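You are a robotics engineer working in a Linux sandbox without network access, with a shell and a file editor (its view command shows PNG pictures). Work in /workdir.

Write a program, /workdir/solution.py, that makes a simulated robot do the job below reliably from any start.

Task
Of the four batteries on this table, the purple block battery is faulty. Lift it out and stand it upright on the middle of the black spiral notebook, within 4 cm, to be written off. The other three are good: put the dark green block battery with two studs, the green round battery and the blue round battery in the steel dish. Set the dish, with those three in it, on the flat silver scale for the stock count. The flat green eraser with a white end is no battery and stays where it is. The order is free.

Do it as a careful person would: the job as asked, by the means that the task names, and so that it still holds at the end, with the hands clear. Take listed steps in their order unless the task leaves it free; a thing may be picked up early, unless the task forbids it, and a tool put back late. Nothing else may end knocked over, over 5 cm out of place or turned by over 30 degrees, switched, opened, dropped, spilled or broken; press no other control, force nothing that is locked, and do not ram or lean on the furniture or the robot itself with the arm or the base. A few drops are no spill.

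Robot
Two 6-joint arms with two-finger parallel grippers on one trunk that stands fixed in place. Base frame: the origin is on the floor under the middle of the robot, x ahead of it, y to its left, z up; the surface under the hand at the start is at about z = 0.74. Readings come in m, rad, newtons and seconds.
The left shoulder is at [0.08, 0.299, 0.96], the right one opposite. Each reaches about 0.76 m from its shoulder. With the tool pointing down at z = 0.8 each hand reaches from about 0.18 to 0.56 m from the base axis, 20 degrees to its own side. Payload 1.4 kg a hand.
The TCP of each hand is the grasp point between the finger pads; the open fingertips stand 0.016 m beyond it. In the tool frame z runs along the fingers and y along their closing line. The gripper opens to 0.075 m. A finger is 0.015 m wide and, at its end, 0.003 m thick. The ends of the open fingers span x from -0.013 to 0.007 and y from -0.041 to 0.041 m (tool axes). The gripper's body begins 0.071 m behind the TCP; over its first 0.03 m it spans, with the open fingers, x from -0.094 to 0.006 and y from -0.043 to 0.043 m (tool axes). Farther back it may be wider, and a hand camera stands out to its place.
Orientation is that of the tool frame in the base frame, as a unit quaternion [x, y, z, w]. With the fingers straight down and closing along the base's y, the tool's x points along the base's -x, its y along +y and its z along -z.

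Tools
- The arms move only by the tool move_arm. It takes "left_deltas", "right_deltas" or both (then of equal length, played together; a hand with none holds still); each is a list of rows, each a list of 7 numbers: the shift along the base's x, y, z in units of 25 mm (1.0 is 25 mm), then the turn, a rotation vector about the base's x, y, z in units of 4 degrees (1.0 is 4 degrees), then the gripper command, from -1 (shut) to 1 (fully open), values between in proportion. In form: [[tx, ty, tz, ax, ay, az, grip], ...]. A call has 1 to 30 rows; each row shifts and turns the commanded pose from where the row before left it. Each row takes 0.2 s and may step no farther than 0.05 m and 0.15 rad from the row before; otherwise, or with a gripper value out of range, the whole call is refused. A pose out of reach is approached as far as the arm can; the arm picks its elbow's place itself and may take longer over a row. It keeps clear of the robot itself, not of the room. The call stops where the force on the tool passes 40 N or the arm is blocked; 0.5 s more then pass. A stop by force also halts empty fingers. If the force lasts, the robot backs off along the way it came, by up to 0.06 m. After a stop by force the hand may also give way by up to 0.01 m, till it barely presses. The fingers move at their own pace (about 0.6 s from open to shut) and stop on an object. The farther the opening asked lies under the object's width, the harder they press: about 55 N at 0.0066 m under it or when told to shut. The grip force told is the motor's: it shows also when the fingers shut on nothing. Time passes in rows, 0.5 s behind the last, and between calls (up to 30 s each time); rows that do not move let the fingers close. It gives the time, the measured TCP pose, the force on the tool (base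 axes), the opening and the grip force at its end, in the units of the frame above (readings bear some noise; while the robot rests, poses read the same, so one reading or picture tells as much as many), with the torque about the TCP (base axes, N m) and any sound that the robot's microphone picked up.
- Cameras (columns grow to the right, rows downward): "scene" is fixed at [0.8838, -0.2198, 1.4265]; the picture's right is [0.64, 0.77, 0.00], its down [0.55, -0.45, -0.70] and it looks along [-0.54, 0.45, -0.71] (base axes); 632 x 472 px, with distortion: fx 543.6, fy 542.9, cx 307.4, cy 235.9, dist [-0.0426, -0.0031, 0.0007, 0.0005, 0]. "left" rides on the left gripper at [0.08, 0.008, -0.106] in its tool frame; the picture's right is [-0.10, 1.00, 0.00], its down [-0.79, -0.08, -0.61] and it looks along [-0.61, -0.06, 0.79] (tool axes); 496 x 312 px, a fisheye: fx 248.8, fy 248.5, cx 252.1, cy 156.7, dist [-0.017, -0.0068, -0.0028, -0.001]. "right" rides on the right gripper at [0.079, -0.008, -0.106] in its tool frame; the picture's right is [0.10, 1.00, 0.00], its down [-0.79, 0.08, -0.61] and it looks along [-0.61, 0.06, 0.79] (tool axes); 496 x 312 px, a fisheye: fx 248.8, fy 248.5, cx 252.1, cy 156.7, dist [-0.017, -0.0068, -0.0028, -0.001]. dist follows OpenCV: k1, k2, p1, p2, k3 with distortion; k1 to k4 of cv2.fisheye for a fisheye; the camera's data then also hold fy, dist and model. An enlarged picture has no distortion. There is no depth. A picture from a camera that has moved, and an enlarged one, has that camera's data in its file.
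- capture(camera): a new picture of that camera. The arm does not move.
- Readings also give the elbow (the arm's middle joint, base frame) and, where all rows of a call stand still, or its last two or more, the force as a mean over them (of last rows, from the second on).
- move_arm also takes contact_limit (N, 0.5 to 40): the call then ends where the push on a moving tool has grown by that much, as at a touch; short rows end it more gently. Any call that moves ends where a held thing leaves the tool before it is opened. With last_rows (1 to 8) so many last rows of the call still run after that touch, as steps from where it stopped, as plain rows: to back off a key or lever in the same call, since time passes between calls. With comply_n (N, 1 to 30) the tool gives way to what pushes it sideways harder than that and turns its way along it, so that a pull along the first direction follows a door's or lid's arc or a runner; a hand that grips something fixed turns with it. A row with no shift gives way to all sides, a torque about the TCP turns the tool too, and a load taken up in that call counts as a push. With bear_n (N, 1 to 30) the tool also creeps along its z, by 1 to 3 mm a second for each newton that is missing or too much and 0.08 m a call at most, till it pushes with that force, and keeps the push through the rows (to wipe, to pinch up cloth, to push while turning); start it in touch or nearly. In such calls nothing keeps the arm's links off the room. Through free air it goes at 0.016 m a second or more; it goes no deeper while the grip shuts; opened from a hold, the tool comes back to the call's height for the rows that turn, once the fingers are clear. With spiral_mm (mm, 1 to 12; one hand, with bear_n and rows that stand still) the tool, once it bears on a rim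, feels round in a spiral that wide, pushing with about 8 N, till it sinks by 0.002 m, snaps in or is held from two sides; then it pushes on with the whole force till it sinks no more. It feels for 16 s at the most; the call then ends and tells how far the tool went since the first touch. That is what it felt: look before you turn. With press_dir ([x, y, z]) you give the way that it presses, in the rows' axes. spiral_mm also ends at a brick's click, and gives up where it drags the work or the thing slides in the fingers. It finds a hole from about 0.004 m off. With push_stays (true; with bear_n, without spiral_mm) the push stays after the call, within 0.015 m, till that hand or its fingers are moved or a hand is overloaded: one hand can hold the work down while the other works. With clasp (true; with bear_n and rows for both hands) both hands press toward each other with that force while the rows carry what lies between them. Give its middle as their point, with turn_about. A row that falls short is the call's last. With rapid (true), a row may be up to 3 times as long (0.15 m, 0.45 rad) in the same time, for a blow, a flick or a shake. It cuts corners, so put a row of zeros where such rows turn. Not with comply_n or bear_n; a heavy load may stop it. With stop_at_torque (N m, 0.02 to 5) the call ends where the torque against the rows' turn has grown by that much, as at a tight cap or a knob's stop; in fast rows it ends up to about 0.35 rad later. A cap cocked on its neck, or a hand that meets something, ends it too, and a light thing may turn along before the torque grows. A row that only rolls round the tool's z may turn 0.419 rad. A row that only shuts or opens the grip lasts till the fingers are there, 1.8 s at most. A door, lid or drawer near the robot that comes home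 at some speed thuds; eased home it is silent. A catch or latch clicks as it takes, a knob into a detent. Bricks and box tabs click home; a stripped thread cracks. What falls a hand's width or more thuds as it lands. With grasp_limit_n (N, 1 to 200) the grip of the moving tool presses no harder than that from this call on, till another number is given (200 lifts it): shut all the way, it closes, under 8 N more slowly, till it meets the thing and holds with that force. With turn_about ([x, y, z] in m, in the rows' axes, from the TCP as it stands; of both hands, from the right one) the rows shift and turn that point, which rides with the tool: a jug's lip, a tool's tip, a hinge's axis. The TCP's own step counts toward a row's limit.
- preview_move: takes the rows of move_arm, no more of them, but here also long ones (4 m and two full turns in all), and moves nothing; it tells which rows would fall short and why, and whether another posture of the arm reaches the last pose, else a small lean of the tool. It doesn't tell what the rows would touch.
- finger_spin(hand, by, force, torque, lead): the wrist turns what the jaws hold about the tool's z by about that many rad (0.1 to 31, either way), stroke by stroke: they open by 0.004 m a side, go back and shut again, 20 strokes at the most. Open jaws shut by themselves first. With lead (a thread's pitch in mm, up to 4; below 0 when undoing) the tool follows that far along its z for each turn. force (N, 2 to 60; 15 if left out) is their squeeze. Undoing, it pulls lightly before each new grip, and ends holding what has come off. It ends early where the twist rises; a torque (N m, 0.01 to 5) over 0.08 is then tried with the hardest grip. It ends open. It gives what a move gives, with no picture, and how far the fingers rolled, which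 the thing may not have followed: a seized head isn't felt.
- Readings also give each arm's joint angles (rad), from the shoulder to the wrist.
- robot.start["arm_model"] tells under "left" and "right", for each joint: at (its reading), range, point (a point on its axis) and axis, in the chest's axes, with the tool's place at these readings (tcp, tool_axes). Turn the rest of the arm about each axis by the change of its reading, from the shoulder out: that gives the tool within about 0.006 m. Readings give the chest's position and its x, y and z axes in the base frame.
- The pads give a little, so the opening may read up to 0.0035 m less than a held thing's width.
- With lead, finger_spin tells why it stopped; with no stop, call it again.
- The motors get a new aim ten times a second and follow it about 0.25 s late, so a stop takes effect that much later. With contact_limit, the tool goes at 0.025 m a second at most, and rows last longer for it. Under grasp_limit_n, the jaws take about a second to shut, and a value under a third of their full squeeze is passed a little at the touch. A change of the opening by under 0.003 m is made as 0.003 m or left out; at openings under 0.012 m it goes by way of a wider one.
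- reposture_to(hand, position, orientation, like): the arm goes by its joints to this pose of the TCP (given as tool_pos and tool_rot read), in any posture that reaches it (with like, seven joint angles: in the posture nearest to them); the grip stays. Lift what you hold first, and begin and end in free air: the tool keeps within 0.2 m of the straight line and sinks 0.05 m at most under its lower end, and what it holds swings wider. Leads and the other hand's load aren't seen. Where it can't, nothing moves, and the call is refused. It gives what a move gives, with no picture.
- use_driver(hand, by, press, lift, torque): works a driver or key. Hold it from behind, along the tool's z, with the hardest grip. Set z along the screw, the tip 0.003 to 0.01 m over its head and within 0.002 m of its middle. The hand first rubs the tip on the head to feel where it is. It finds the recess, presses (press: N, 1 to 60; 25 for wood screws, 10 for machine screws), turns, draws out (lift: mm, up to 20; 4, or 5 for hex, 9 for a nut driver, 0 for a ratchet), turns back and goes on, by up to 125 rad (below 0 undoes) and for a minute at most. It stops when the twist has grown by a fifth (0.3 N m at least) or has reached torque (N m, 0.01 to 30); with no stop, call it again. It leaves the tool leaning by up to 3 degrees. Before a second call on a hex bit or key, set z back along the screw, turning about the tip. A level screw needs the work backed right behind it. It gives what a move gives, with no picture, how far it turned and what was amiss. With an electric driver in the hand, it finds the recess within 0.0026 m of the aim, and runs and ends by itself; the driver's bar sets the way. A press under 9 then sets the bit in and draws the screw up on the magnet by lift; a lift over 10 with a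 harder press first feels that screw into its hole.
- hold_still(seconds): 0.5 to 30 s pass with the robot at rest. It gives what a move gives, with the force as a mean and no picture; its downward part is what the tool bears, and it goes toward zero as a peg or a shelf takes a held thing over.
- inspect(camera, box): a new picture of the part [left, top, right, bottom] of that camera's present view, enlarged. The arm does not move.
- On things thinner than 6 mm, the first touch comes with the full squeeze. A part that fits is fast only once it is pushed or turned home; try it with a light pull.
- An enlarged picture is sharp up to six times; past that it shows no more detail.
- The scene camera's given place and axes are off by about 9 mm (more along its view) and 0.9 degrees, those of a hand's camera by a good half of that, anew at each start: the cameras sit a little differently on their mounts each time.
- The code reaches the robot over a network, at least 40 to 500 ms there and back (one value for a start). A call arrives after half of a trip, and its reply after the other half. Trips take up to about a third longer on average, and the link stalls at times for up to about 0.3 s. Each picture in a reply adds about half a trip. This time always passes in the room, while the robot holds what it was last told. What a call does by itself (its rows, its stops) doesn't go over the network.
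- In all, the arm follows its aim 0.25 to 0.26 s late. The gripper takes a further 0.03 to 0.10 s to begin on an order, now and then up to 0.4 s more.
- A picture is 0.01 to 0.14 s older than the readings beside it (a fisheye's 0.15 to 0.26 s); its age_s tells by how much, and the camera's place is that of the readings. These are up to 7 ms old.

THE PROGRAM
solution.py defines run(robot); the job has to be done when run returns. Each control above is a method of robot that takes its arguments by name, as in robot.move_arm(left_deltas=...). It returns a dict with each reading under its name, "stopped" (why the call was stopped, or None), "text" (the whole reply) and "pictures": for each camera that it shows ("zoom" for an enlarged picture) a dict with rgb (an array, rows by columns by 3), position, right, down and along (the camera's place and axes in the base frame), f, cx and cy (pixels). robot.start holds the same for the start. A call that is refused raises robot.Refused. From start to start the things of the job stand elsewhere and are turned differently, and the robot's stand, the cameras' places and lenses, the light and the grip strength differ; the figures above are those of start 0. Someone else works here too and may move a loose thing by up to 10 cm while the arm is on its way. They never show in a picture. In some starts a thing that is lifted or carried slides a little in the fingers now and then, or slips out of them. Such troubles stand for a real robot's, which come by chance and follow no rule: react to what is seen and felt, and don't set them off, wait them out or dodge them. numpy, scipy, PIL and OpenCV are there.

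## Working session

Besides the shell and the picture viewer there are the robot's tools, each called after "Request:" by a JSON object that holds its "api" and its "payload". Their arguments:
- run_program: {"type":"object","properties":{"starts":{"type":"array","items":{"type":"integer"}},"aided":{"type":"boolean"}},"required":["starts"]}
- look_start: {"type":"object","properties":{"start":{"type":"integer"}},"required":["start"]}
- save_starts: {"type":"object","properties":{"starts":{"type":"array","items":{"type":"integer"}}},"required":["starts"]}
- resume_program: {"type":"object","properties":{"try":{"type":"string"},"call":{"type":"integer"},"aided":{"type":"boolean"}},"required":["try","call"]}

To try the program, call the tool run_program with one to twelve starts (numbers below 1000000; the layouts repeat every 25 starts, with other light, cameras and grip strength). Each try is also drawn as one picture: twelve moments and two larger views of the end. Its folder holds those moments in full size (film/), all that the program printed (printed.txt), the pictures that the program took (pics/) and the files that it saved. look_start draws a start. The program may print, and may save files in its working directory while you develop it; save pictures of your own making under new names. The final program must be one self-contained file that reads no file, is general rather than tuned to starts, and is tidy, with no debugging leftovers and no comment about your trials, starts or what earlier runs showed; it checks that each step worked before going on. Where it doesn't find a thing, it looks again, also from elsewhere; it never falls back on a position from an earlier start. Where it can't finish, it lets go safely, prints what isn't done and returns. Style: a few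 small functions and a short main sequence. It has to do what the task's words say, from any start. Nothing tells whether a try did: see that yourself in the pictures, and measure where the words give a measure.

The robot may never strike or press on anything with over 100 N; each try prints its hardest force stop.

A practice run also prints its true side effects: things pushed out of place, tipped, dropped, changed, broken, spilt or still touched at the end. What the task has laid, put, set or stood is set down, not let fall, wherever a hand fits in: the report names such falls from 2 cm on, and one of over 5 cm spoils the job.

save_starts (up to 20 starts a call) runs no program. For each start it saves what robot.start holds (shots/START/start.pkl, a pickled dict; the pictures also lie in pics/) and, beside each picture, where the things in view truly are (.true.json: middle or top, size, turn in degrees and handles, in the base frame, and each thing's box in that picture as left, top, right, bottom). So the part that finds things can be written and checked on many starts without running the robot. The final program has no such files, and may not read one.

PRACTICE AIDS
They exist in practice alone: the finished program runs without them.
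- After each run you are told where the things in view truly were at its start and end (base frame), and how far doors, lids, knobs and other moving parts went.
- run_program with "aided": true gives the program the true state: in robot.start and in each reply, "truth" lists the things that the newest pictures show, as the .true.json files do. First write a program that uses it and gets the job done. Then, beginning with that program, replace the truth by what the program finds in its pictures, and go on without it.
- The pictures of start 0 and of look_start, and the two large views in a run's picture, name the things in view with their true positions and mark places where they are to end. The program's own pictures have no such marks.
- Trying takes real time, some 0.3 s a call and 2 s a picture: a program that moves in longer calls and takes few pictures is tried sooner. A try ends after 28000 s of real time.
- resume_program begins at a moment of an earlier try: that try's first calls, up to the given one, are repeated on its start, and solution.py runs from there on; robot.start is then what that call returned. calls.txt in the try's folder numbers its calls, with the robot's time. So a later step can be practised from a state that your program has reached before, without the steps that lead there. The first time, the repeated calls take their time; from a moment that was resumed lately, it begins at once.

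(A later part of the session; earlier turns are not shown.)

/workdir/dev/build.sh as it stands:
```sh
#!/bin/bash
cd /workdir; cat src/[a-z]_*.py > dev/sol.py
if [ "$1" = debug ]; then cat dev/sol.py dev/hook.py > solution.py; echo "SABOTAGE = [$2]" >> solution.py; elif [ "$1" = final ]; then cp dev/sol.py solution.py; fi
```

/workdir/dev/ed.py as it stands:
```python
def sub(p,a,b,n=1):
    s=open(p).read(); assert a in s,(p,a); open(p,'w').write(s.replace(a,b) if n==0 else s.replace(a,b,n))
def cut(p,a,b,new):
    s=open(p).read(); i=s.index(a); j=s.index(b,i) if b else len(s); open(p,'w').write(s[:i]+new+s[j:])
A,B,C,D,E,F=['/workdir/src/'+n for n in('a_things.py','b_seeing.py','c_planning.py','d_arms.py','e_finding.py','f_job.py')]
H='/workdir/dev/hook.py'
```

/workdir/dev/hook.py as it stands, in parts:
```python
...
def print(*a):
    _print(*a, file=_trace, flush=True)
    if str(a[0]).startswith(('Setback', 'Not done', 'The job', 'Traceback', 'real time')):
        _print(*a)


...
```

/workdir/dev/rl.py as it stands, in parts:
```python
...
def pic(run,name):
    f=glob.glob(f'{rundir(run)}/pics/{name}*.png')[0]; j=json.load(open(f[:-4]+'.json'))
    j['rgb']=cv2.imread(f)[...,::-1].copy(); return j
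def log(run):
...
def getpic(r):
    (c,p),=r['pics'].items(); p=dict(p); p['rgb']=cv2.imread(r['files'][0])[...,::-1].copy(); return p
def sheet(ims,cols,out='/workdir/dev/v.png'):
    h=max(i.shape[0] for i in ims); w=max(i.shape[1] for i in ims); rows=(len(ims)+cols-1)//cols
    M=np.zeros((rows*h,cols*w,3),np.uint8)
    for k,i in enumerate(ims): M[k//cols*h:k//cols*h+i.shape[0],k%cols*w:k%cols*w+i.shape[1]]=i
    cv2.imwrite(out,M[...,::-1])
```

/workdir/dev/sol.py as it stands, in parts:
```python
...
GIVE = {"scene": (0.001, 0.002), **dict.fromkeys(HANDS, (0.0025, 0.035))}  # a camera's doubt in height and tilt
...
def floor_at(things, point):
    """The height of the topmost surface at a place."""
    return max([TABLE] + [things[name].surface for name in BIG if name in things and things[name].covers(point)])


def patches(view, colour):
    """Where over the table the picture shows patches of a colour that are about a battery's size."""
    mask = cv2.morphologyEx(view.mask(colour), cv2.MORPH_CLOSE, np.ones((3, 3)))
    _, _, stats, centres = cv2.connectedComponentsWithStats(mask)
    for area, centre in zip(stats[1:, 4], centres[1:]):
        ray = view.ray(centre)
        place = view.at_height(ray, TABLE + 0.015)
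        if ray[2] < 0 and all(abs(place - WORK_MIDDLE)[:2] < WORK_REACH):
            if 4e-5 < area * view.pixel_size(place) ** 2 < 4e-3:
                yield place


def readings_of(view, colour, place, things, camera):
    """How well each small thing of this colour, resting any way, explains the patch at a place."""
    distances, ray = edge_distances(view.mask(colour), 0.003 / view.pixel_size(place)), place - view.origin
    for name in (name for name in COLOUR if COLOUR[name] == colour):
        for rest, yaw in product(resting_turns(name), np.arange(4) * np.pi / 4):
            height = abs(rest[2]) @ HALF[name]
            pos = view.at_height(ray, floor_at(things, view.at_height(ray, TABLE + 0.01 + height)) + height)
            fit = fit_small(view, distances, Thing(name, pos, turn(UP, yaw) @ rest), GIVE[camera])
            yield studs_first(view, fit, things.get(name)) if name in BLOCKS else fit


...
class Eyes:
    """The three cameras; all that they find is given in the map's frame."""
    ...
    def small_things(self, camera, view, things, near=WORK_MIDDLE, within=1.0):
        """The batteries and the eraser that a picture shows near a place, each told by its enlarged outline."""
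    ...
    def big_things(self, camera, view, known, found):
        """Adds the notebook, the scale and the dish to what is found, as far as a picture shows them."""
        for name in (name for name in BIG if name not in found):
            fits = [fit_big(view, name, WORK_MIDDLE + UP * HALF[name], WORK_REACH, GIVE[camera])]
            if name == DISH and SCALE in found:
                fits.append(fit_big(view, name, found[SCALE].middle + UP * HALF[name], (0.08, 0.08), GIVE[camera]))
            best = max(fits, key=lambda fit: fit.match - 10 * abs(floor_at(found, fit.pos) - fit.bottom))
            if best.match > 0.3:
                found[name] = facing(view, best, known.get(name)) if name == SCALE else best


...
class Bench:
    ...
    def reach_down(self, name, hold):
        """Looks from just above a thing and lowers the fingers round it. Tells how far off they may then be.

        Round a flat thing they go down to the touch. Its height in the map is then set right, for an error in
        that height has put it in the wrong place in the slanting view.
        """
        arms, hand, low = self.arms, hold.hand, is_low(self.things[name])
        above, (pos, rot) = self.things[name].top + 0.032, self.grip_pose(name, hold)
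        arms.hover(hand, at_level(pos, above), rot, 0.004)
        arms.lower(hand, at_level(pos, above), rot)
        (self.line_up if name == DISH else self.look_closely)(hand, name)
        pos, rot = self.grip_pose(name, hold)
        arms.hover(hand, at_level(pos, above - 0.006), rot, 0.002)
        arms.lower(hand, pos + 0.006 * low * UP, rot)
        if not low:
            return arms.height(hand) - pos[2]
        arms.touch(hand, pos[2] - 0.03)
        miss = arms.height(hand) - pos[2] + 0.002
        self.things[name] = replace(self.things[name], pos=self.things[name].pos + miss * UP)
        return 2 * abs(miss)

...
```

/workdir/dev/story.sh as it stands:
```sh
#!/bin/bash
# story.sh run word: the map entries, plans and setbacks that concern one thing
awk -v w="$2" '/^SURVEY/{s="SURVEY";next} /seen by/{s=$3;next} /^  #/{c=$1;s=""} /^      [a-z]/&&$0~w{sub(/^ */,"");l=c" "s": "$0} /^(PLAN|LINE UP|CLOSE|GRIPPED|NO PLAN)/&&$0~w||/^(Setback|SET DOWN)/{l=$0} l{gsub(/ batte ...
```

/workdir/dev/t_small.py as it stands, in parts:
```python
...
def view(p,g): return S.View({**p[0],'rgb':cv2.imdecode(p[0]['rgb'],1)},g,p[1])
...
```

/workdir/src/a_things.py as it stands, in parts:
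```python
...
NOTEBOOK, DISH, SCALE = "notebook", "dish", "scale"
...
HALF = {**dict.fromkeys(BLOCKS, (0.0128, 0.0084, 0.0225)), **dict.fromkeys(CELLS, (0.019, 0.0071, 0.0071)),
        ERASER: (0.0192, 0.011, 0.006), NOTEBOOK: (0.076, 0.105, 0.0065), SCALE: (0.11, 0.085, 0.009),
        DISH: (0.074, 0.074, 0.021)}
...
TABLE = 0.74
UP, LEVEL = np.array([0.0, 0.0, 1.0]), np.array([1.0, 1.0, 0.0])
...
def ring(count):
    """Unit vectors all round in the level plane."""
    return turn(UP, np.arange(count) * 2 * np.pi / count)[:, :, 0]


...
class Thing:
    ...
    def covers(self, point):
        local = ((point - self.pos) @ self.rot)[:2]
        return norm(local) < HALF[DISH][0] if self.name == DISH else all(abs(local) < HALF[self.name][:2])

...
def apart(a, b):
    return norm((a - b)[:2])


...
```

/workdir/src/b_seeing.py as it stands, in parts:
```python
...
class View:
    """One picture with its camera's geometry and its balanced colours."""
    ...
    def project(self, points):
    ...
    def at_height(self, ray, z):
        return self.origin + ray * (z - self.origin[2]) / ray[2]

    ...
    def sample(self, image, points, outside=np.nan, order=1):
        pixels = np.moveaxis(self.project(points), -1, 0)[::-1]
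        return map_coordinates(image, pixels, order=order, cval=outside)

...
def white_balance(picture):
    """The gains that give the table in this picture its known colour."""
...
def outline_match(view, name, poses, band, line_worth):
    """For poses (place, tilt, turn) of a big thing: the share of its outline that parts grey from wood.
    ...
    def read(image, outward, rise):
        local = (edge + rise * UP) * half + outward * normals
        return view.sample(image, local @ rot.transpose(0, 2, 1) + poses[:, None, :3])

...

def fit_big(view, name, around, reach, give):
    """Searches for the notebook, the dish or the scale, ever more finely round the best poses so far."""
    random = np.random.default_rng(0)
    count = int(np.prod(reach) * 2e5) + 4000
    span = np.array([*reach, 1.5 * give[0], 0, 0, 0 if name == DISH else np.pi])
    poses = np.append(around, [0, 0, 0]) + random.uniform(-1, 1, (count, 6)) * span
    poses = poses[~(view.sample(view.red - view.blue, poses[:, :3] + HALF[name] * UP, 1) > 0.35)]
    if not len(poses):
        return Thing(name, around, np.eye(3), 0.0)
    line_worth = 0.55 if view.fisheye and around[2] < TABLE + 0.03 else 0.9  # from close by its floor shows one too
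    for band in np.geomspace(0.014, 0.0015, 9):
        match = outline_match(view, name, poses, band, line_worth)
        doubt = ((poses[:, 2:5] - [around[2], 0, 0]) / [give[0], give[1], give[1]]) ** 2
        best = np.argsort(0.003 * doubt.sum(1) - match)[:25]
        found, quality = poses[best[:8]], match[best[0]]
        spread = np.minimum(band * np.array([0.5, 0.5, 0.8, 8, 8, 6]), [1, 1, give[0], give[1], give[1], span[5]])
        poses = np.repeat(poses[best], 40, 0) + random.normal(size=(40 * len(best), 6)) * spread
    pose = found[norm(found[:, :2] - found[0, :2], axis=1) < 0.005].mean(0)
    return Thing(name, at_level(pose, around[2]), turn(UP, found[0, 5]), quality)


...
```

```bash
cd /workdir && bash dev/story.sh 016_start254 "blue" | cut -c1-200; echo; grep -h "^REACHED" runs/016*/trace.txt | awk '{k=$2; v=$(NF-2); printf "%s:%s ", substr($2,1,1) substr($3,1,1), v*1000} END{print ""}'; python3 dev/t_release.py 016
```

```text
#8 scene: blue round [ 0.3104 -0.2236 0.7471] yaw -4 m 0.84
#8 SURVEY: blue round [ 0.3104 -0.2236 0.7471] yaw -4 m 0.84
PLAN blue round right pos [ 0.3124 -0.2238 0.7593] z [-0.26 0.02 -0.97] gap 0.036 -> [ 0.3609 -0.1519 0.7593] z [-0.11 0.23 -0.97] None cost 5.9 0.5s
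#18 scene: blue round [ 0.3104 -0.2236 0.7471] yaw -4 m 0.84
#18 SURVEY: blue round [ 0.3104 -0.2236 0.7471] yaw -4 m 0.84
Setback: the purple block is 5 cm from where it was expected
#24 scene: blue round [ 0.3104 -0.2236 0.7471] yaw -4 m 0.84
#24 SURVEY: blue round [ 0.3104 -0.2236 0.7471] yaw -4 m 0.84
PLAN blue round right pos [ 0.3124 -0.2237 0.7593] z [-0.26 0.02 -0.97] gap 0.036 -> [ 0.5845 -0.1035 0.7733] z [ 0.17 -0.2 -0.97] dish cost 5.3 0.1s
SET DOWN miss -0.0026 xy [-0.0022 -0. -0.0026]
#62 scene: blue round [ 0.3105 -0.2235 0.7471] yaw 176 m 0.84
#62 SURVEY: blue round [ 0.3105 -0.2235 0.7471] yaw 176 m 0.84
PLAN blue round right pos [ 0.3125 -0.2236 0.7593] z [-0.26 0.02 -0.97] gap 0.036 -> [ 0.5789 -0.0811 0.7733] z [ 0.02 0.26 -0.97] dish cost 5.2 0.2s
SET DOWN miss -0.0009 xy [ 0.0065 0.0021 -0.0009]
#105 scene: blue round [ 0.3105 -0.2234 0.7471] yaw 176 m 0.84
#105 SURVEY: blue round [ 0.3105 -0.2234 0.7471] yaw 176 m 0.84
PLAN blue round right pos [ 0.3125 -0.2236 0.7593] z [-0.26 0.02 -0.97] gap 0.036 -> [ 0.3617 -0.1512 0.7593] z [-0.22 0.14 -0.97] None cost 4.0 0.4s
#110 right: blue round [ 0.3055 -0.2295 0.7471] yaw -9 m 0.90
LINE UP blue round [ 0.3105 -0.2234 0.7471] yaw -9 m 0.90 
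PLAN blue round right pos [ 0.3125 -0.2237 0.7593] z [-0.26 0.04 -0.97] gap 0.036 -> [ 0.3616 -0.1513 0.7593] z [-0.2 0.16 -0.97] None cost 4.6 0.4s
CLOSE blue round [ 0.3105 -0.2234 0.7471] yaw -9 m 0.91 
GRIPPED blue round err [ 0.003 -0.0005 -0.0021]
SET DOWN miss -0.0011 xy [ 0.0005 0.0012 -0.0011]
#144 scene: blue round [ 0.3577 -0.1438 0.7471] yaw 144 m 0.92
#144 SURVEY: blue round [ 0.3577 -0.1438 0.7471] yaw 144 m 0.92
PLAN blue round right pos [ 0.355 -0.1419 0.7595] z [ 0.33 -0.24 -0.91] gap 0.046 -> [ 0.6088 -0.1126 0.7735] z [ 0.4 0.07 -0.91] dish cost 1.8 0.2s
#148 right: blue round [ 0.3628 -0.1424 0.7471] yaw -38 m 0.80
LINE UP blue round [ 0.3577 -0.1438 0.7471] yaw -38 m 0.80 
PLAN blue round right pos [ 0.3551 -0.1418 0.7595] z [ 0.32 -0.25 -0.91] gap 0.046 -> [ 0.6018 -0.1134 0.7735] z [ 0.4 0.05 -0.91] dish cost 1.9 0.1s
CLOSE blue round [ 0.3577 -0.1438 0.7471] yaw -38 m 0.76 
GRIPPED blue round err [ 0.0071 0.0044 -0.0023]
SET DOWN miss -0.0022 xy [ 0.0027 0.0014 -0.0022]
#181 right: blue round [ 0.6064 -0.1055 0.7611] yaw -173 m 1.00
#187 scene: blue round [ 0.6045 -0.1123 0.7611] yaw 10 m 0.95
#187 SURVEY: blue round [ 0.6045 -0.1123 0.7611] yaw 10 m 0.95
SET DOWN miss 0.0010 xy [0.0064 0.0021 0.001 ]
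#222 right: blue round [ 0.6103 -0.1082 0.7611] yaw -173 m 0.99
#228 SURVEY: blue round [ 0.6064 -0.116 0.7611] yaw -173 m 1.00
#232 right: blue round [ 0.6137 -0.1183 0.7611] yaw -174 m 0.97
#237 right: blue round [ 0.6051 -0.119 0.7611] yaw -174 m 0.88
SET DOWN miss 0.0061 xy [ 0.0067 -0. 0.0061]
#263 scene: blue round [ 0.5317 -0.3898 0.7471] yaw 79 m 0.64
#263 SURVEY: blue round [ 0.5317 -0.3898 0.7471] yaw 79 m 0.64
PLAN blue round right pos [ 0.5317 -0.3898 0.758 ] z [ 0. 0. -1.] gap 0.036 -> [ 0.41 -0.15 0.758] z [ 0. 0. -1.] None cost 8.3 0.2s
#266 right: blue round [ 0.5466 -0.3521 0.7791] yaw 170 m 0.97
#271 scene: blue round [ 0.5317 -0.3899 0.7471] yaw 79 m 0.65
#271 SURVEY: blue round [ 0.5317 -0.3899 0.7471] yaw 79 m 0.65
Setback: the blue round is 4 cm from where it was expected
#275 scene: blue round [ 0.5316 -0.3899 0.7471] yaw 79 m 0.64
#275 SURVEY: blue round [ 0.5316 -0.3899 0.7471] yaw 79 m 0.64
PLAN blue round right pos [ 0.5316 -0.3899 0.758 ] z [ 0. 0. -1.] gap 0.036 -> [ 0.41 -0.15 0.758] z [ 0. 0. -1.] None cost 8.5 0.3s
#278 right: blue round [ 0.5252 -0.4004 0.7471] yaw -9 m 0.62
LINE UP blue round [ 0.5316 -0.3899 0.7471] yaw -9 m 0.62 
NO PLAN blue round
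Setback: from close by there is no safe way to take the blue round
#283 scene: blue round [ 0.5317 -0.3898 0.7471] yaw 79 m 0.64
#283 SURVEY: blue round [ 0.5317 -0.3898 0.7471] yaw 79 m 0.64
PLAN blue round right pos [ 0.5313 -0.3918 0.7593] z [ 0.05 0.25 -0.97] gap 0.027 -> [ 0.4607 -0.102 0.7593] z [-0.09 0.24 -0.97] None cost 10.3 0.2s
#286 right: blue round [ 0.5377 -0.3791 0.7651] yaw -10 m 0.83
LINE UP blue round [ 0.5317 -0.3898 0.7651] yaw -10 m 0.83 
PLAN blue round right pos [ 0.532 -0.3882 0.7771] z [-0.04 -0.2 -0.98] gap 0.075 -> [ 0.4106 -0.1516 0.7591] z [-0.07 0.2 -0.98] None cost 10.8 0.2s
Setback: the right hand's camera does not show the blue round
#295 scene: blue round [ 0.5318 -0.3897 0.7471] yaw 80 m 0.63
#295 SURVEY: blue round [ 0.5318 -0.3897 0.7471] yaw 80 m 0.63
PLAN blue round right pos [ 0.5318 -0.3897 0.758 ] z [ 0. 0. -1.] gap 0.027 -> [ 0.41 -0.15 0.758] z [ 0. 0. -1.] None cost 12.0 0.3s
#298 right: blue round [ 0.5254 -0.4009 0.7471] yaw -9 m 0.63
LINE UP blue round [ 0.5318 -0.3897 0.7471] yaw -9 m 0.63 
NO PLAN blue round
Setback: from close by there is no safe way to take the blue round
#303 scene: blue round [ 0.5318 -0.3896 0.7471] yaw 79 m 0.64
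#303 SURVEY: blue round [ 0.5318 -0.3896 0.7471] yaw 79 m 0.64
PLAN blue round right pos [ 0.5314 -0.3916 0.7593] z [ 0.05 0.25 -0.97] gap 0.036 -> [ 0.4607 -0.102 0.7593] z [-0.09 0.24 -0.97] None cost 9.2 0.3s
#306 right: blue round [ 0.5398 -0.378 0.7651] yaw 170 m 0.83
LINE UP blue round [ 0.5318 -0.3896 0.7651] yaw 170 m 0.83 
PLAN blue round right pos [ 0.5314 -0.3917 0.7773] z [ 0.04 0.26 -0.97] gap 0.075 -> [ 0.4107 -0.1519 0.7593] z [-0.09 0.24 -0.97] None cost 12.1 0.2s
CLOSE blue round [ 0.5318 -0.3896 0.7651] yaw 170 m 0.68 
CLOSE blue round [ 0.5318 -0.3896 0.8051] yaw 169 m 0.62 
Setback: the fingers did not close on the blue round
#356 left: blue round [ 0.5689 -0.4373 0.7471] yaw -15 m 0.71
#356 SURVEY: blue round [ 0.5689 -0.4373 0.7471] yaw -15 m 0.71
PLAN blue round right pos [ 0.5658 -0.4365 0.7595] z [ 0.39 -0.1 -0.91] gap 0.027 -> [ 0.4069 -0.1509 0.7595] z [ 0.39 0.11 -0.91] None cost 7.0 0.3s
#360 right: blue round [ 0.5258 -0.3889 0.7791] yaw -24 m 0.90
#374 left: blue round [ 0.5694 -0.4364 0.7471] yaw -15 m 0.72
#374 SURVEY: blue round [ 0.5694 -0.4364 0.7471] yaw -15 m 0.72
Setback: the dish is 4 cm from where it was expected
#387 left: blue round [ 0.5664 -0.4367 0.7471] yaw -22 m 0.62
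#387 SURVEY: blue round [ 0.5664 -0.4367 0.7471] yaw -22 m 0.62
PLAN blue round right pos [ 0.5634 -0.4355 0.7595] z [ 0.38 -0.15 -0.91] gap 0.027 -> [ 0.5568 -0.1505 0.7595] z [ 0.4 0.06 -0.91] None cost 8.0 0.3s
#390 right: blue round [ 0.5419 -0.3533 0.7791] yaw 155 m 0.84
LINE UP blue round [ 0.5432 -0.3548 0.7791] yaw 155 m 0.84 
NO PLAN blue round
Setback: from close by there is no safe way to take the blue round
#396 SURVEY: blue round [ 0.5431 -0.3543 0.7791] yaw 155 m 1.00

pb:-1 br:7.2 gr:11.2 gr:0 gb:-0.6 d0:1.2 pb:1.1 gr:1.7 br:0.5 br:1.7 gb:0.2 d-:-1.1 br:80.1 br:0.4 pb:1.1 gr:3.9 gb:-1.5 br:1.3 br:5.3 d0:1 pb:0.5 br:6.3 gr:0.3 gb:-1.1 d-:-0.1 pb:-0.4 br:1 gr:3 gb:-0.3 d0:0.7 pb:0.1 gb:-0.7 d0:4.4 gr:1.5 br:1.2 pb:-0.2 br:1.5 gr:3.9 gb:-0.3 d-:-1.7 pb:-0.5 br:4.2 gr:11.7 gr:0 gb:0.3 d-:-0.6 pb:-2.5 gr:14.5 gr:0.4 br:7.1 br:16.8 br:0.2 gb:0.6 d-:0 pb:-0.6 br:0.5 gr:0.8 gb:-1.7 d-:-0.3 d-:-1.3 pb:-0.8 br:2.1 gr:1.3 gb:-2.7 d-:-1 pb:0 br:1.2 br:0.1 gb:-2.6 gr:2.7 gr:4.4 d-:-3.5 
grip 35
   pct 0 dz [-10.2  -8.2   2.2  28.9] xy [0.2 0.8] Fz 3.6
   pct 10 dz [-0.9  1.9 28.9 32.5] xy [1.1 1.9] Fz 4.5
   pct 50 dz [-0.2 12.9 39.8 58.5] xy [2.6 6.6] Fz 5.5
   pct 90 dz [ 8.3 25.8 47.5 70.5] xy [8.  8.4] Fz 6.4
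   pct 100 dz [ 11.2  29.4  49.6 147.8] xy [10.2  9.4] Fz 7.0
cell 29
   pct 0 dz [-8.4 -9.2 18.3 63.6] xy [0.2 1.6] Fz 3.8
   pct 10 dz [-1.   0.7 20.1 68.5] xy [0.4 2.9] Fz 4.4
   pct 50 dz [ 0.   1.5 26.2 77.5] xy [1.1 4.9] Fz 5.0
   pct 90 dz [ 1.1  9.2 37.  86.1] xy [ 3.2 10.2] Fz 5.7
   pct 100 dz [ 1.7 14.9 45.4 91.5] xy [ 3.8 13.4] Fz 6.0
block 24
   pct 0 dz [-0.6 -5.  -5.4 27.8] xy [0.2 0.3] Fz 3.4
   pct 10 dz [ 0.  -1.8  0.5 30.2] xy [0.9 0.9] Fz 3.8
   pct 50 dz [ 0.5  0.9 11.8 43.4] xy [2.5 3. ] Fz 4.6
   pct 90 dz [ 1.5  1.8 22.2 52.1] xy [5.5 6.4] Fz 5.3
   pct 100 dz [ 2.5  2.8 24.2 53.7] xy [6.8 6.9] Fz 5.6
dish 12
   pct 0 dz [-0.2 10.8 45.  57.3] xy [0.9 2.7] Fz 1.1
   pct 10 dz [-0.2 14.2 45.3 60.1] xy [1.5 3. ] Fz 1.2
   pct 50 dz [  1.   16.6  48.6 140.7] xy [5.4 4.6] Fz 1.8
   pct 90 dz [  1.7  18.6  50.5 147.5] xy [6.5 5.5] Fz 2.9
   pct 100 dz [  1.9  21.1  50.9 148.3] xy [6.9 6. ] Fz 3.8
      016_start269 244 lean 15 [ -0.2  18.   50.9 148.3] 2.5
```

View /workdir/runs/016_start254/film.png

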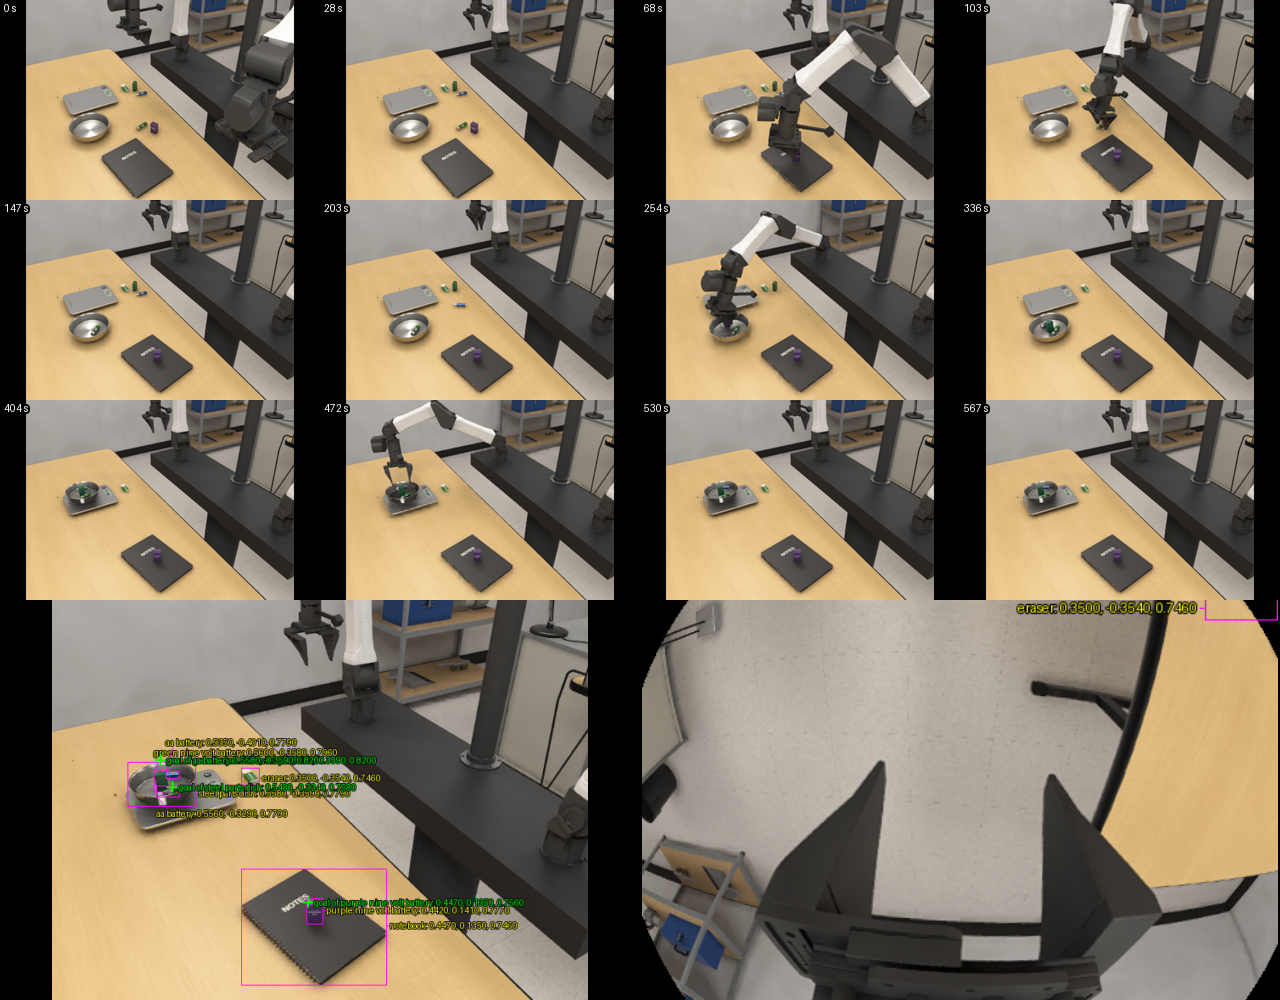

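```bash
cd /workdir/dev && python3 - <<'EOF'
from ed import *
sub(E,'''def patches(''','''def resting_place(view, ray, height, things):
    """Where a thing lies whose middle is on a sight line and this high over what bears it."""
    if DISH in things:
        inside = view.at_height(ray, things[DISH].surface + height)
        if things[DISH].covers(inside):
            return inside
    return view.at_height(ray, floor_at(things, view.at_height(ray, TABLE + 0.01 + height)) + height)


def patches(''')
sub(E,'''            height = abs(rest[2]) @ HALF[name]
            pos = view.at_height(ray, floor_at(things, view.at_height(ray, TABLE + 0.01 + height)) + height)
''','''            pos = resting_place(view, ray, abs(rest[2]) @ HALF[name], things)
''')
sub(F,'''        self.things[name] = replace(self.things[name], pos=self.things[name].pos + miss * UP)
''','''        if abs(miss) < 0.022:  # else they have met something other than the surface under it
            self.things[name] = replace(self.things[name], pos=self.things[name].pos + miss * UP)
''')
EOF
bash build.sh; cat > t_end.py <<'EOF'
"""Replays the scene surveys after the dish has reached the scale: where are the batteries seen?"""
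from rl import *
import re
from multiprocessing import Pool
class Rb:
    def __init__(s,L,i): s.z=[]; 
def job(run):
    L=log(run); g=S.white_balance(pic(run,'000_scene')); out=[]
    idx=[i for i,(n,k,r) in enumerate(L) if n=='capture' and k['camera']=='scene']
    for i in (idx[-1:] if len(sys.argv)<3 else [int(a)-1 for a in sys.argv[2:]]):
        v=S.View(getpic(L[i][2]),g); found={}; S.Eyes.big_things(None,'scene',v,{},found); Z=[]; j=i+1
        while j<len(L) and L[j][0]=='inspect': Z.append(S.View(getpic(L[j][2]),g)); j+=1
        e=S.Eyes.__new__(S.Eyes); e.enlarge=lambda c,view,p,r:min(Z,key=lambda z:np.linalg.norm(z.project(p)-z.size/2))
        sm=e.small_things('scene',v,found); T={**found,**sm}; d=T[S.DISH]
        out.append(f'{run} #{i+1} '+'; '.join(f'{"".join(w[0] for w in n.split())} r{S.apart(t.pos,d.pos)*1e3:.0f} z{t.pos[2]:.3f} m{t.match:.2f}' for n,t in sm.items()))
    return out
if __name__=='__main__':
    for o in Pool(2).map(job,[r.split('/')[-1] for r in sorted(glob.glob('/workdir/runs/'+sys.argv[1]))]): print('\n'.join(o))
EOF
grep -n "capture.*scene" ../runs/016_start254/trace.txt | sed -n '9,14p'; python3 t_end.py '01[456]*'
```

```text
456:  #248 capture {'camera': 'scene'}
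470:  #260 capture {'camera': 'scene'}
495:  #268 capture {'camera': 'scene'}
514:  #272 capture {'camera': 'scene'}
543:  #280 capture {'camera': 'scene'}
578:  #292 capture {'camera': 'scene'}
014_start201 #214 pbb r542 z0.775 m1.09; e r196 z0.746 m0.99; brb r33 z0.779 m0.96; gbb r10 z0.794 m0.71
014_start204 #225 pbb r452 z0.775 m1.01; brb r37 z0.779 m0.92; e r189 z0.746 m0.91; gbb r26 z0.794 m0.57
014_start206 #265 pbb r493 z0.775 m1.10; e r206 z0.746 m1.00; brb r41 z0.779 m0.94; gbb r13 z0.794 m0.75
014_start209 #214 pbb r484 z0.775 m1.04; e r200 z0.746 m1.00; brb r20 z0.779 m0.93
014_start211 #232 pbb r500 z0.775 m1.08; gbb r23 z0.794 m1.06; e r208 z0.746 m1.00; grb r27 z0.779 m0.97; brb r14 z0.779 m0.95
014_start212 #237 pbb r535 z0.775 m1.10; gbb r11 z0.794 m1.02; e r207 z0.746 m1.00; grb r35 z0.779 m0.94; brb r41 z0.779 m0.81
014_start214 #224 e r204 z0.746 m1.00; brb r32 z0.779 m1.00; pbb r432 z0.775 m0.90; gbb r10 z0.785 m0.57
014_start215 #218 pbb r477 z0.775 m1.09; brb r12 z0.779 m1.00; e r201 z0.746 m0.94; gbb r15 z0.794 m0.84
014_start216 #208 pbb r427 z0.775 m1.09; e r193 z0.746 m1.00; brb r22 z0.779 m0.74; gbb r12 z0.780 m0.72
014_start217 #253 e r197 z0.746 m1.00; pbb r521 z0.775 m0.92; brb r40 z0.779 m0.90; gbb r29 z0.794 m0.63
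014_start219 #265 pbb r546 z0.775 m1.00; e r201 z0.746 m1.00; brb r54 z0.779 m0.88; gbb r15 z0.794 m0.70
014_start222 #203 pbb r462 z0.775 m1.08; brb r48 z0.779 m1.00; e r196 z0.746 m1.00; gbb r15 z0.794 m0.76
015_start224 #289 pbb r569 z0.775 m1.08; e r205 z0.746 m1.00; brb r26 z0.779 m0.93; grb r23 z0.779 m0.70; gbb r18 z0.794 m0.63
015_start225 #231 pbb r459 z0.775 m1.06; e r201 z0.746 m1.00; brb r21 z0.779 m0.94; gbb r4 z0.794 m0.91
015_start227 #398 pbb r567 z0.775 m1.08; e r192 z0.746 m0.98; brb r9 z0.779 m0.97; gbb r50 z0.780 m0.63
015_start228 #217 pbb r491 z0.775 m1.08; e r197 z0.746 m1.00; brb r20 z0.779 m1.00; grb r49 z0.779 m0.99; gbb r24 z0.794 m0.93
015_start230 #213 pbb r489 z0.775 m1.04; e r190 z0.746 m0.99; grb r35 z0.779 m0.99; brb r20 z0.779 m0.93; gbb r23 z0.794 m0.84
015_start232 #235 grb r42 z0.779 m1.00; e r196 z0.746 m0.98; brb r10 z0.779 m0.97; pbb r555 z0.775 m0.90; gbb r40 z0.794 m0.86
015_start233 #227 pbb r537 z0.775 m1.04; e r202 z0.746 m1.00; gbb r19 z0.794 m0.84
015_start235 #247 pbb r573 z0.775 m1.09; gbb r18 z0.794 m1.03; e r208 z0.746 m1.00; grb r48 z0.779 m0.98; brb r18 z0.779 m0.74
015_start237 #331 pbb r535 z0.775 m1.09; e r210 z0.746 m1.00; brb r33 z0.779 m1.00; grb r47 z0.779 m0.97; gbb r10 z0.794 m0.62
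015_start238 #206 pbb r546 z0.775 m1.09; e r215 z0.746 m0.99; brb r50 z0.779 m0.97; gbb r32 z0.780 m0.93; grb r41 z0.779 m0.79
015_start243 #242 pbb r576 z0.775 m1.10; e r209 z0.746 m1.00; brb r40 z0.779 m0.99; gbb r15 z0.794 m0.71
015_start245 #273 pbb r471 z0.775 m1.02; e r182 z0.746 m1.00; brb r18 z0.779 m1.00; gbb r12 z0.794 m0.79
016_start252 #258 pbb r580 z0.775 m1.08; e r189 z0.746 m1.00; brb r19 z0.779 m0.98; gbb r9 z0.794 m0.76
016_start254 #393 pbb r500 z0.775 m1.07; e r204 z0.746 m0.98; gbb r8 z0.794 m0.81
016_start256 #255 e r199 z0.746 m0.99; brb r41 z0.779 m0.99; pbb r475 z0.775 m0.97; gbb r4 z0.794 m0.59
016_start258 #224 pbb r543 z0.775 m1.08; e r199 z0.746 m1.00; gbb r14 z0.794 m0.83; grb r43 z0.779 m0.71
016_start261 #218 pbb r490 z0.775 m1.06; e r207 z0.746 m1.00; brb r10 z0.779 m0.99; grb r30 z0.779 m0.96; gbb r44 z0.794 m0.64
016_start262 #245 pbb r548 z0.775 m1.07; e r208 z0.746 m1.00; brb r46 z0.779 m0.98; grb r35 z0.779 m0.96; gbb r14 z0.795 m0.75
016_start265 #233 pbb r477 z0.775 m1.09; grb r46 z0.779 m0.99; e r192 z0.746 m0.99; gbb r22 z0.794 m0.93; brb r15 z0.779 m0.72
016_start266 #220 pbb r434 z0.775 m1.10; e r200 z0.746 m1.00; brb r19 z0.779 m1.00; grb r39 z0.779 m0.98; gbb r11 z0.794 m0.64
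016_start267 #319 pbb r522 z0.775 m1.10; e r190 z0.746 m1.00; grb r3 z0.779 m0.98; gbb r38 z0.794 m0.87
016_start269 #249 pbb r548 z0.775 m1.08; e r198 z0.746 m0.90; brb r33 z0.779 m0.57
016_start270 #231 pbb r454 z0.775 m1.09; e r165 z0.746 m1.00; brb r63 z0.779 m0.97; grb r16 z0.779 m0.74
016_start274 #309 pbb r587 z0.775 m1.08; e r213 z0.746 m1.00; gbb r18 z0.794 m1.00; grb r46 z0.779 m0.91; brb r7 z0.779 m0.82
```

```bash
cd /workdir && grep -n -B14 -A12 "^Setback" runs/016_start269/trace.txt | cut -c1-190 | head -50; grep -i "fall\|fell\|drop" runs/016_start269/printed.txt
```

```text
343-      blue round battery [ 0.5449 -0.0285  0.7611] yaw 94 m 0.95
344-      green block battery [ 0.5736 -0.0426  0.7765] yaw 50 m 0.78
345-LINE UP dish [ 0.5707 -0.031   0.761 ] yaw 0 m 0.72 offset [ 0.0167 -0.0165  0.    ] mount [-0.0001 -0.0046 -0.0019]
346-  #202 r n=1 d=[ 2.8 -0.8  0. ] g=0.15 -> t=317.5 [0.5267, -0.0852, 0.8135] F[-0.2, 0.0, 1.3] gap 0.0429  
347-  #203 r n=1 d=[2.8 0.8 0. ] g=0.15 -> t=318.4 [0.5297, -0.0838, 0.8136] F[1.2, 1.2, 0.8] gap 0.0429  
348-  #204 r n=6 d=[ -0.2  -0.6 -28. ] g=0.15 12-> t=320.2 [0.5327, -0.0827, 0.7886] F[0.5, 0.9, 2.3] gap 0.0429  
349-  #205 r n=3 d=[ -3.2  -1.7 -14.5] g=0.15 12-> t=321.5 [0.5279, -0.0852, 0.7738] F[-0.8, -0.9, 2.0] gap 0.0429  
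350-REACHED dish -0.0003 z 0.761
351-  #206 r n=2 d=[0. 0. 0.] g=-1.00 -> t=322.7 [0.5307, -0.0807, 0.7749] F[-3.1, -0.7, 1.1] gap 0.0044  
352-GRIPPED dish err [0.0012 0.0037 0.0008]
353-  #207 r n=2 d=[ 0.  0. 25.] g=-1.00 -> t=323.8 [0.5275, -0.0824, 0.7799] F[5.4, 1.5, -4.6] gap 0.0044  
354-  #208 r n=3 d=[ 3.2  1.7 30. ] g=-1.00 -> t=325.1 [0.5139, -0.0911, 0.7922] F[9.1, 2.7, -5.9] gap 0.0041  
355-  #209 r n=3 d=[16.8 10.4 39.8] g=-1.00 -> t=326.3 [0.5316, -0.0848, 0.8296] F[7.4, 2.4, -5.2] gap 0.0041  
356-  #210 r n=16 d=[ -94.5 -208.3    9.3] g=-1.00 -> t=328.5 [0.529, -0.1414, 0.8644] F[-0.7, 0.6, -0.4] gap 0.0000 stopped in row 6 (right hand): the held thing left the tool; the commande
357:Setback: the right arm was stopped in row 6 (right hand): the held thing left the tool; the commanded pose is now the measured one
358-  #211 r n=2 d=[0. 0. 0.] g=-0.23 -> t=329.7 [0.529, -0.1412, 0.8644] F[0.2, 0.0, -0.2] gap 0.0289  
359-  #212 r n=27 d=[-489.7 -418.1   75.9] g=-0.23 -> t=335.9 [0.0412, -0.5625, 0.938] F[-0.1, -7.3, -0.1] gap 0.0289  
360-  #213 capture {'camera': 'scene'}
361-  #214 inspect {'camera': 'scene', 'box': [279, 146, 329, 195]}
362-  #215 inspect {'camera': 'scene', 'box': [139, 179, 193, 233]}
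363-  #216 inspect {'camera': 'scene', 'box': [244, 299, 319, 375]}
364-  seen by scene
365-      purple block battery [0.3626 0.3006 0.7755] yaw 77 m 1.08
366-      eraser [ 0.2733 -0.2489  0.746 ] yaw 90 m 0.91
367-      blue round battery [ 0.5423 -0.0655  0.7611] yaw 83 m 0.72
368-      green block battery [ 0.5826 -0.0977  0.7668] yaw 64 m 0.59 LYING z=[0.4 0.9 0. ]
369-SURVEY offset {'left': array([ 0.0175, -0.0148,  0.    ]), 'right': array([ 0.0167, -0.0165,  0.    ])}
```

```bash
cd /workdir/dev && tail -22 ../runs/016_start270/trace.txt | cut -c1-170; cat > t_end2.py <<'EOF'
from rl import *
ims=[]
for a in sys.argv[1:]:
    run,i=a.split(':'); i=int(i)-1; L=log(run); g=S.white_balance(pic(run,'000_scene')); p=getpic(L[i][2]); v=S.View(p,g); found={}; S.Eyes.big_things(None,'scene',v,{},found); d=found[S.DISH]; print(d.pos,d.match,found[S.SCALE].pos)
    im=cv2.resize(p['rgb'],None,fx=4,fy=4,interpolation=cv2.INTER_CUBIC)
    for u in v.project((S.ring(60)+S.UP)*S.HALF[S.DISH]+d.pos): cv2.circle(im,tuple(((u+.5)*4).astype(int).tolist()),2,(255,0,0),-1)
    u=(v.project(d.pos)*4).astype(int); ims.append(im[max(u[1]-220,0):u[1]+220,max(u[0]-280,0):u[0]+280].copy())
sheet(ims,2)
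EOF
python3 t_end2.py 016_start270:231 016_start254:260; python3 t_end.py 016_start254 260 272 300
```

```text
  #231 capture {'camera': 'scene'}
  #232 inspect {'camera': 'scene', 'box': [161, 258, 217, 313]}
  #233 inspect {'camera': 'scene', 'box': [190, 329, 249, 389]}
  #234 inspect {'camera': 'scene', 'box': [217, 327, 277, 387]}
  #235 inspect {'camera': 'scene', 'box': [212, 339, 272, 400]}
  #236 inspect {'camera': 'scene', 'box': [377, 212, 430, 265]}
  seen by scene
      purple block battery [0.4452 0.2429 0.7755] yaw 94 m 1.09
      eraser [ 0.3405 -0.2145  0.746 ] yaw 90 m 1.00
      blue round battery [ 0.5557 -0.1701  0.7791] yaw 137 m 0.97
      green round battery [ 0.5213 -0.2039  0.7791] yaw 108 m 0.74
SURVEY offset {'left': array([-0.0183, -0.0203,  0.    ]), 'right': array([-0.0094, -0.0308,  0.    ])}
      purple block battery [0.4452 0.2429 0.7755] yaw 94 m 1.09
      eraser [ 0.3405 -0.2145  0.746 ] yaw 90 m 1.00
      blue round battery [ 0.5557 -0.1701  0.7791] yaw 137 m 0.97
      green round battery [ 0.4853 -0.213   0.7791] yaw 113 m 1.00
      notebook [0.4476 0.248  0.7465] yaw -88 m 0.43
      scale [ 0.5158 -0.2023  0.749 ] yaw 0 m 0.39
      dish [ 0.5054 -0.2072  0.779 ] yaw 0 m 0.40
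      green block battery [ 0.5167 -0.2153  0.7945] yaw -58 m 1.00
The job is done.
real time 387 s, cpu 43 s
[ 0.5054 -0.2072  0.779 ] 0.39591264982521984 [ 0.5158 -0.2023  0.749 ]
[ 0.5661 -0.3061  0.779 ] 0.6111188751852317 [ 0.5381 -0.2935  0.749 ]
016_start254 #260 pbb r492 z0.775 m1.08; e r201 z0.746 m0.98; gbb r10 z0.794 m0.76; brb r41 z0.779 m0.62
016_start254 #272 pbb r492 z0.775 m1.07; e r201 z0.746 m0.97; gbb r10 z0.794 m0.76; brb r41 z0.779 m0.58
016_start254 #300 pbb r492 z0.775 m1.07; e r201 z0.746 m0.97; gbb r8 z0.794 m0.76; brb r41 z0.779 m0.58
```

View /workdir/dev/v.png

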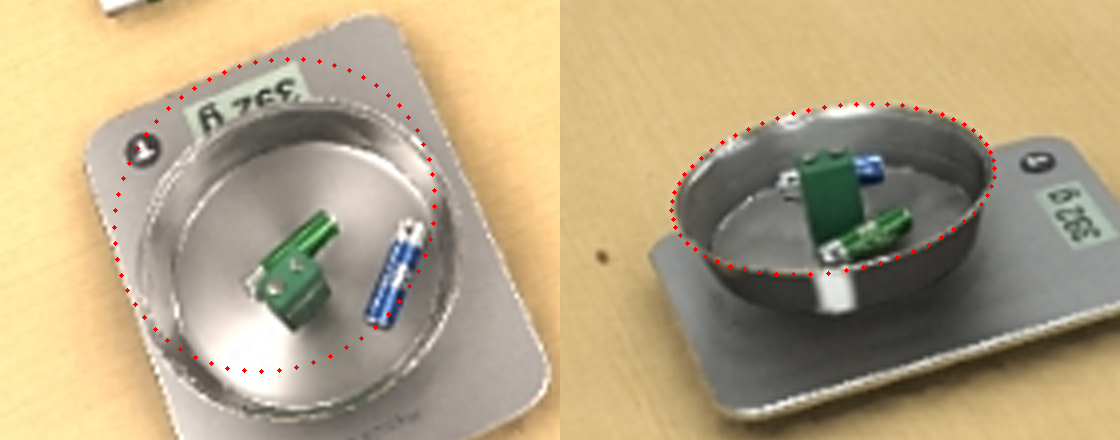

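```bash
cd /workdir/dev && cat > t_light.py <<'EOF'
from rl import *
import re
rows=[]
for d in sorted(glob.glob('/workdir/runs/01[1-6]*')):
    run=d.split('/')[-1]; p=pic(run,'000_scene'); g=S.white_balance(p); v=S.View(p,g)
    grid=np.stack(np.meshgrid(np.linspace(0.25,0.7,40),np.linspace(-0.5,0.5,60),[S.TABLE]),-1)
    w=v.sample(v.red-v.blue,grid).ravel(); w=w[np.isfinite(w)]; raw=WO=S.WOOD/g
    t=open(d+'/trace.txt').read(); m=[min(float(x) for x in re.findall(r'^      %s \[.* m ([\d.]+)'%n,t,re.M)) for n in('notebook','scale','dish')]
    rows.append((min(m),run,m,raw.round(),np.percentile(w[w>.33],[10,50,90]).round(2),np.percentile(w[w<.33],[25,50,75]).round(2)))
for r in sorted(rows,key=lambda r:r[0])[:14]+rows[-3:]: print(*r[1:])
EOF
python3 t_light.py
```

```text
012_start102 [0.34, 0.6, 0.6] [213. 174. 129.] [0.48 0.55 0.63] [0.13 0.14 0.17]
016_start254 [0.44, 0.35, 0.58] [211. 184. 129.] [0.46 0.54 0.58] [0.06 0.08 0.1 ]
016_start269 [0.56, 0.36, 0.54] [207. 178. 132.] [0.5  0.53 0.56] [0.06 0.08 0.12]
013_start137 [0.37, 0.59, 0.59] [238. 196. 140.] [0.4  0.53 0.58] [0.1  0.12 0.14]
014_start215 [0.68, 0.37, 0.63] [224. 179. 124.] [0.48 0.53 0.56] [0.06 0.09 0.11]
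015_start232 [0.37, 0.44, 0.54] [211. 182. 132.] [0.37 0.53 0.58] [0.08 0.1  0.12]
015_start245 [0.37, 0.43, 0.66] [224. 171. 113.] [0.5  0.56 0.6 ] [0.08 0.11 0.13]
016_start261 [0.37, 0.58, 0.56] [217. 187. 132.] [0.4  0.53 0.6 ] [0.09 0.11 0.14]
013_start138 [0.39, 0.7, 0.67] [206. 175. 126.] [0.47 0.53 0.6 ] [0.09 0.1  0.11]
016_start270 [0.43, 0.39, 0.4] [254. 227. 161.] [0.44 0.54 0.66] [0.19 0.2  0.21]
013_start131 [0.4, 0.44, 0.63] [237. 196. 134.] [0.44 0.53 0.59] [0.08 0.09 0.11]
014_start201 [0.49, 0.4, 0.67] [233. 208. 150.] [0.48 0.55 0.63] [0.12 0.13 0.15]
014_start204 [0.4, 0.42, 0.58] [186. 165. 118.] [0.44 0.54 0.58] [0.06 0.07 0.08]
011_start2 [0.41, 0.67, 0.68] [225. 183. 121.] [0.45 0.53 0.58] [0.08 0.1  0.12]
016_start269 [0.56, 0.36, 0.54] [207. 178. 132.] [0.5  0.53 0.56] [0.06 0.08 0.12]
016_start270 [0.43, 0.39, 0.4] [254. 227. 161.] [0.44 0.54 0.66] [0.19 0.2  0.21]
016_start274 [0.61, 0.57, 0.66] [210. 176. 122.] [0.43 0.53 0.57] [0.08 0.09 0.11]
```

```bash
cd /workdir/dev && cat > t_grey.py <<'EOF'
from rl import *
run,i=sys.argv[1].split(':'); L=log(run); g=S.white_balance(pic(run,'000_scene')); p=getpic(L[int(i)-1][2]); v=S.View(p,g); print(g)
grey=np.clip((0.44-v.red+v.blue)/0.24,0,1)
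sheet([p['rgb'],np.repeat((grey*255).astype(np.uint8)[...,None],3,2)],2)
print((p['rgb'][...,0]>=253).mean())
EOF
python3 t_grey.py 016_start270:231
```

```text
[0.8661 0.8106 0.7826]
0.43030599656726026
```

View /workdir/dev/v.png

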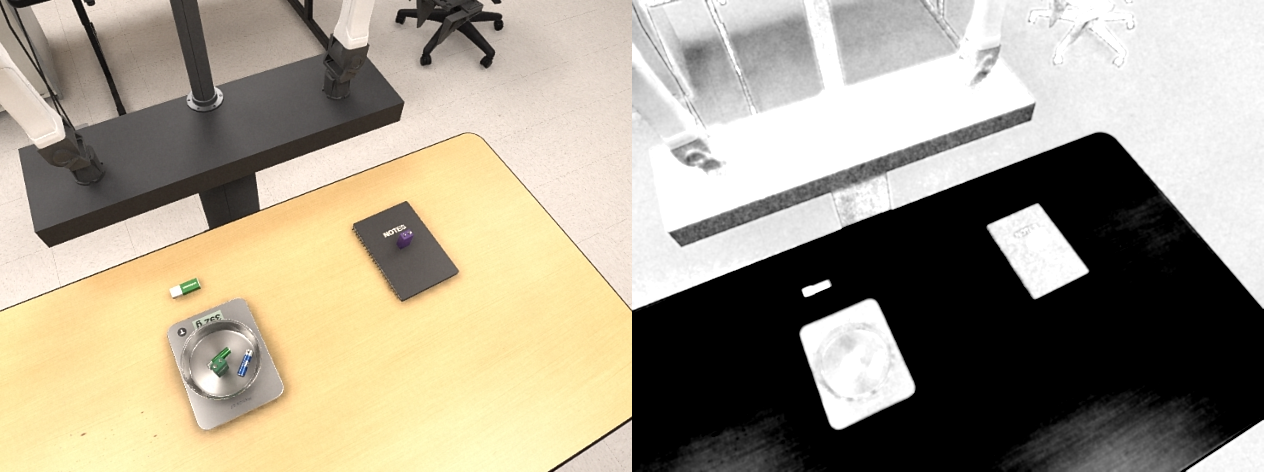

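```bash
cd /workdir/dev && cat > t_onscale.py <<'EOF'
"""The dish on the scale in the last scene picture of each run: present search against a dense one."""
from rl import *
from multiprocessing import Pool
def job(run):
    L=log(run); g=S.white_balance(pic(run,'000_scene')); i=[i for i,(n,k,r) in enumerate(L) if n=='capture' and k['camera']=='scene'][-1]
    v=S.View(getpic(L[i][2]),g); found={}; S.Eyes.big_things(None,'scene',v,{},found); d=found[S.DISH]
    G=np.stack(np.meshgrid(*[np.arange(-.05,.05,.001)]*2),-1).reshape(-1,2); P=np.c_[d.pos[:2]+G,np.full(len(G),d.pos[2]),np.zeros((len(G),3))]
    m=S.outline_match(v,S.DISH,P,.0015,.9); b=m.argmax(); far=np.linalg.norm(G-G[b],axis=1)>.01
    return run,d.match,m[b],np.linalg.norm(G[b])*1e3,m[far].max()
if __name__=='__main__':
    res=Pool(2).map(job,[r.split('/')[-1] for r in sorted(glob.glob('/workdir/runs/01[1-6]*'))])
    for r in sorted(res,key=lambda r:r[1])[:8]+sorted(res,key=lambda r:-r[3])[:5]: print(r[0],'found %.2f dense %.2f off %.0f mm, runner-up %.2f'%r[1:])
EOF
python3 t_onscale.py
```

```text
016_start270 found 0.40 dense 0.55 off 23 mm, runner-up 0.41
015_start227 found 0.58 dense 0.58 off 6 mm, runner-up 0.52
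016_start254 found 0.59 dense 0.58 off 1 mm, runner-up 0.47
013_start134 found 0.60 dense 0.59 off 1 mm, runner-up 0.47
016_start269 found 0.60 dense 0.61 off 6 mm, runner-up 0.56
014_start204 found 0.62 dense 0.61 off 12 mm, runner-up 0.61
013_start131 found 0.63 dense 0.63 off 9 mm, runner-up 0.52
016_start267 found 0.64 dense 0.64 off 1 mm, runner-up 0.50
016_start270 found 0.40 dense 0.55 off 23 mm, runner-up 0.41
014_start204 found 0.62 dense 0.61 off 12 mm, runner-up 0.61
013_start131 found 0.63 dense 0.63 off 9 mm, runner-up 0.52
015_start227 found 0.58 dense 0.58 off 6 mm, runner-up 0.52
016_start269 found 0.60 dense 0.61 off 6 mm, runner-up 0.56
```

```bash
cd /workdir/dev && python3 - <<'EOF'
from ed import *
sub(B,"def fit_big(view, name, around, reach, give):","def fit_big(view, name, around, reach, give, coarsest=0.014):")
sub(B,"np.geomspace(0.014, 0.0015, 9)","np.geomspace(coarsest, 0.0015, 9)")
sub(E,'''            if name == DISH and SCALE in found:
                fits.append(fit_big(view, name, found[SCALE].middle + UP * HALF[name], (0.08, 0.08), GIVE[camera]))
''','''            if name == DISH and SCALE in found:  # a coarse search alone may be drawn to the scale's outline
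                on_pan = found[SCALE].middle + UP * HALF[name]
                fits += [fit_big(view, name, on_pan, (0.08, 0.08), GIVE[camera], band) for band in (0.014, 0.003)]
''')
EOF
bash build.sh; python3 t_onscale.py | head -3; cat > t_bare.py <<'EOF'
from rl import *
from multiprocessing import Pool
def job(run):
    L=log(run); g=S.white_balance(pic(run,'000_scene')); i=[i for i,(n,k,r) in enumerate(L) if n=='capture' and k['camera']=='scene'][0]
    v=S.View(getpic(L[i][2]),g); found={}; S.Eyes.big_things(None,'scene',v,{},found)
    return [found[S.DISH].match]+[S.fit_big(v,S.DISH,found[S.SCALE].middle+S.UP*S.HALF[S.DISH],(.08,.08),S.GIVE['scene'],b).match for b in(.014,.003)]+[found[S.DISH].pos[2]]
if __name__=='__main__':
    a=np.array(Pool(2).map(job,[r.split('/')[-1] for r in sorted(glob.glob('/workdir/runs/01[4-6]*'))])); print(np.percentile(a,[0,10,50,90,100],axis=0).round(3)); print((a[:,0]-a[:,1:3].max(1)).min())
EOF
python3 t_bare.py
```

```text
016_start270 found 0.55 dense 0.55 off 0 mm, runner-up 0.41
016_start254 found 0.59 dense 0.58 off 2 mm, runner-up 0.47
015_start227 found 0.59 dense 0.58 off 1 mm, runner-up 0.52
[[0.454 0.155 0.156 0.761]
 [0.6   0.184 0.19  0.761]
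 [0.689 0.2   0.211 0.761]
 [0.738 0.225 0.23  0.761]
 [0.787 0.234 0.246 0.761]]
0.26045414807697553
```

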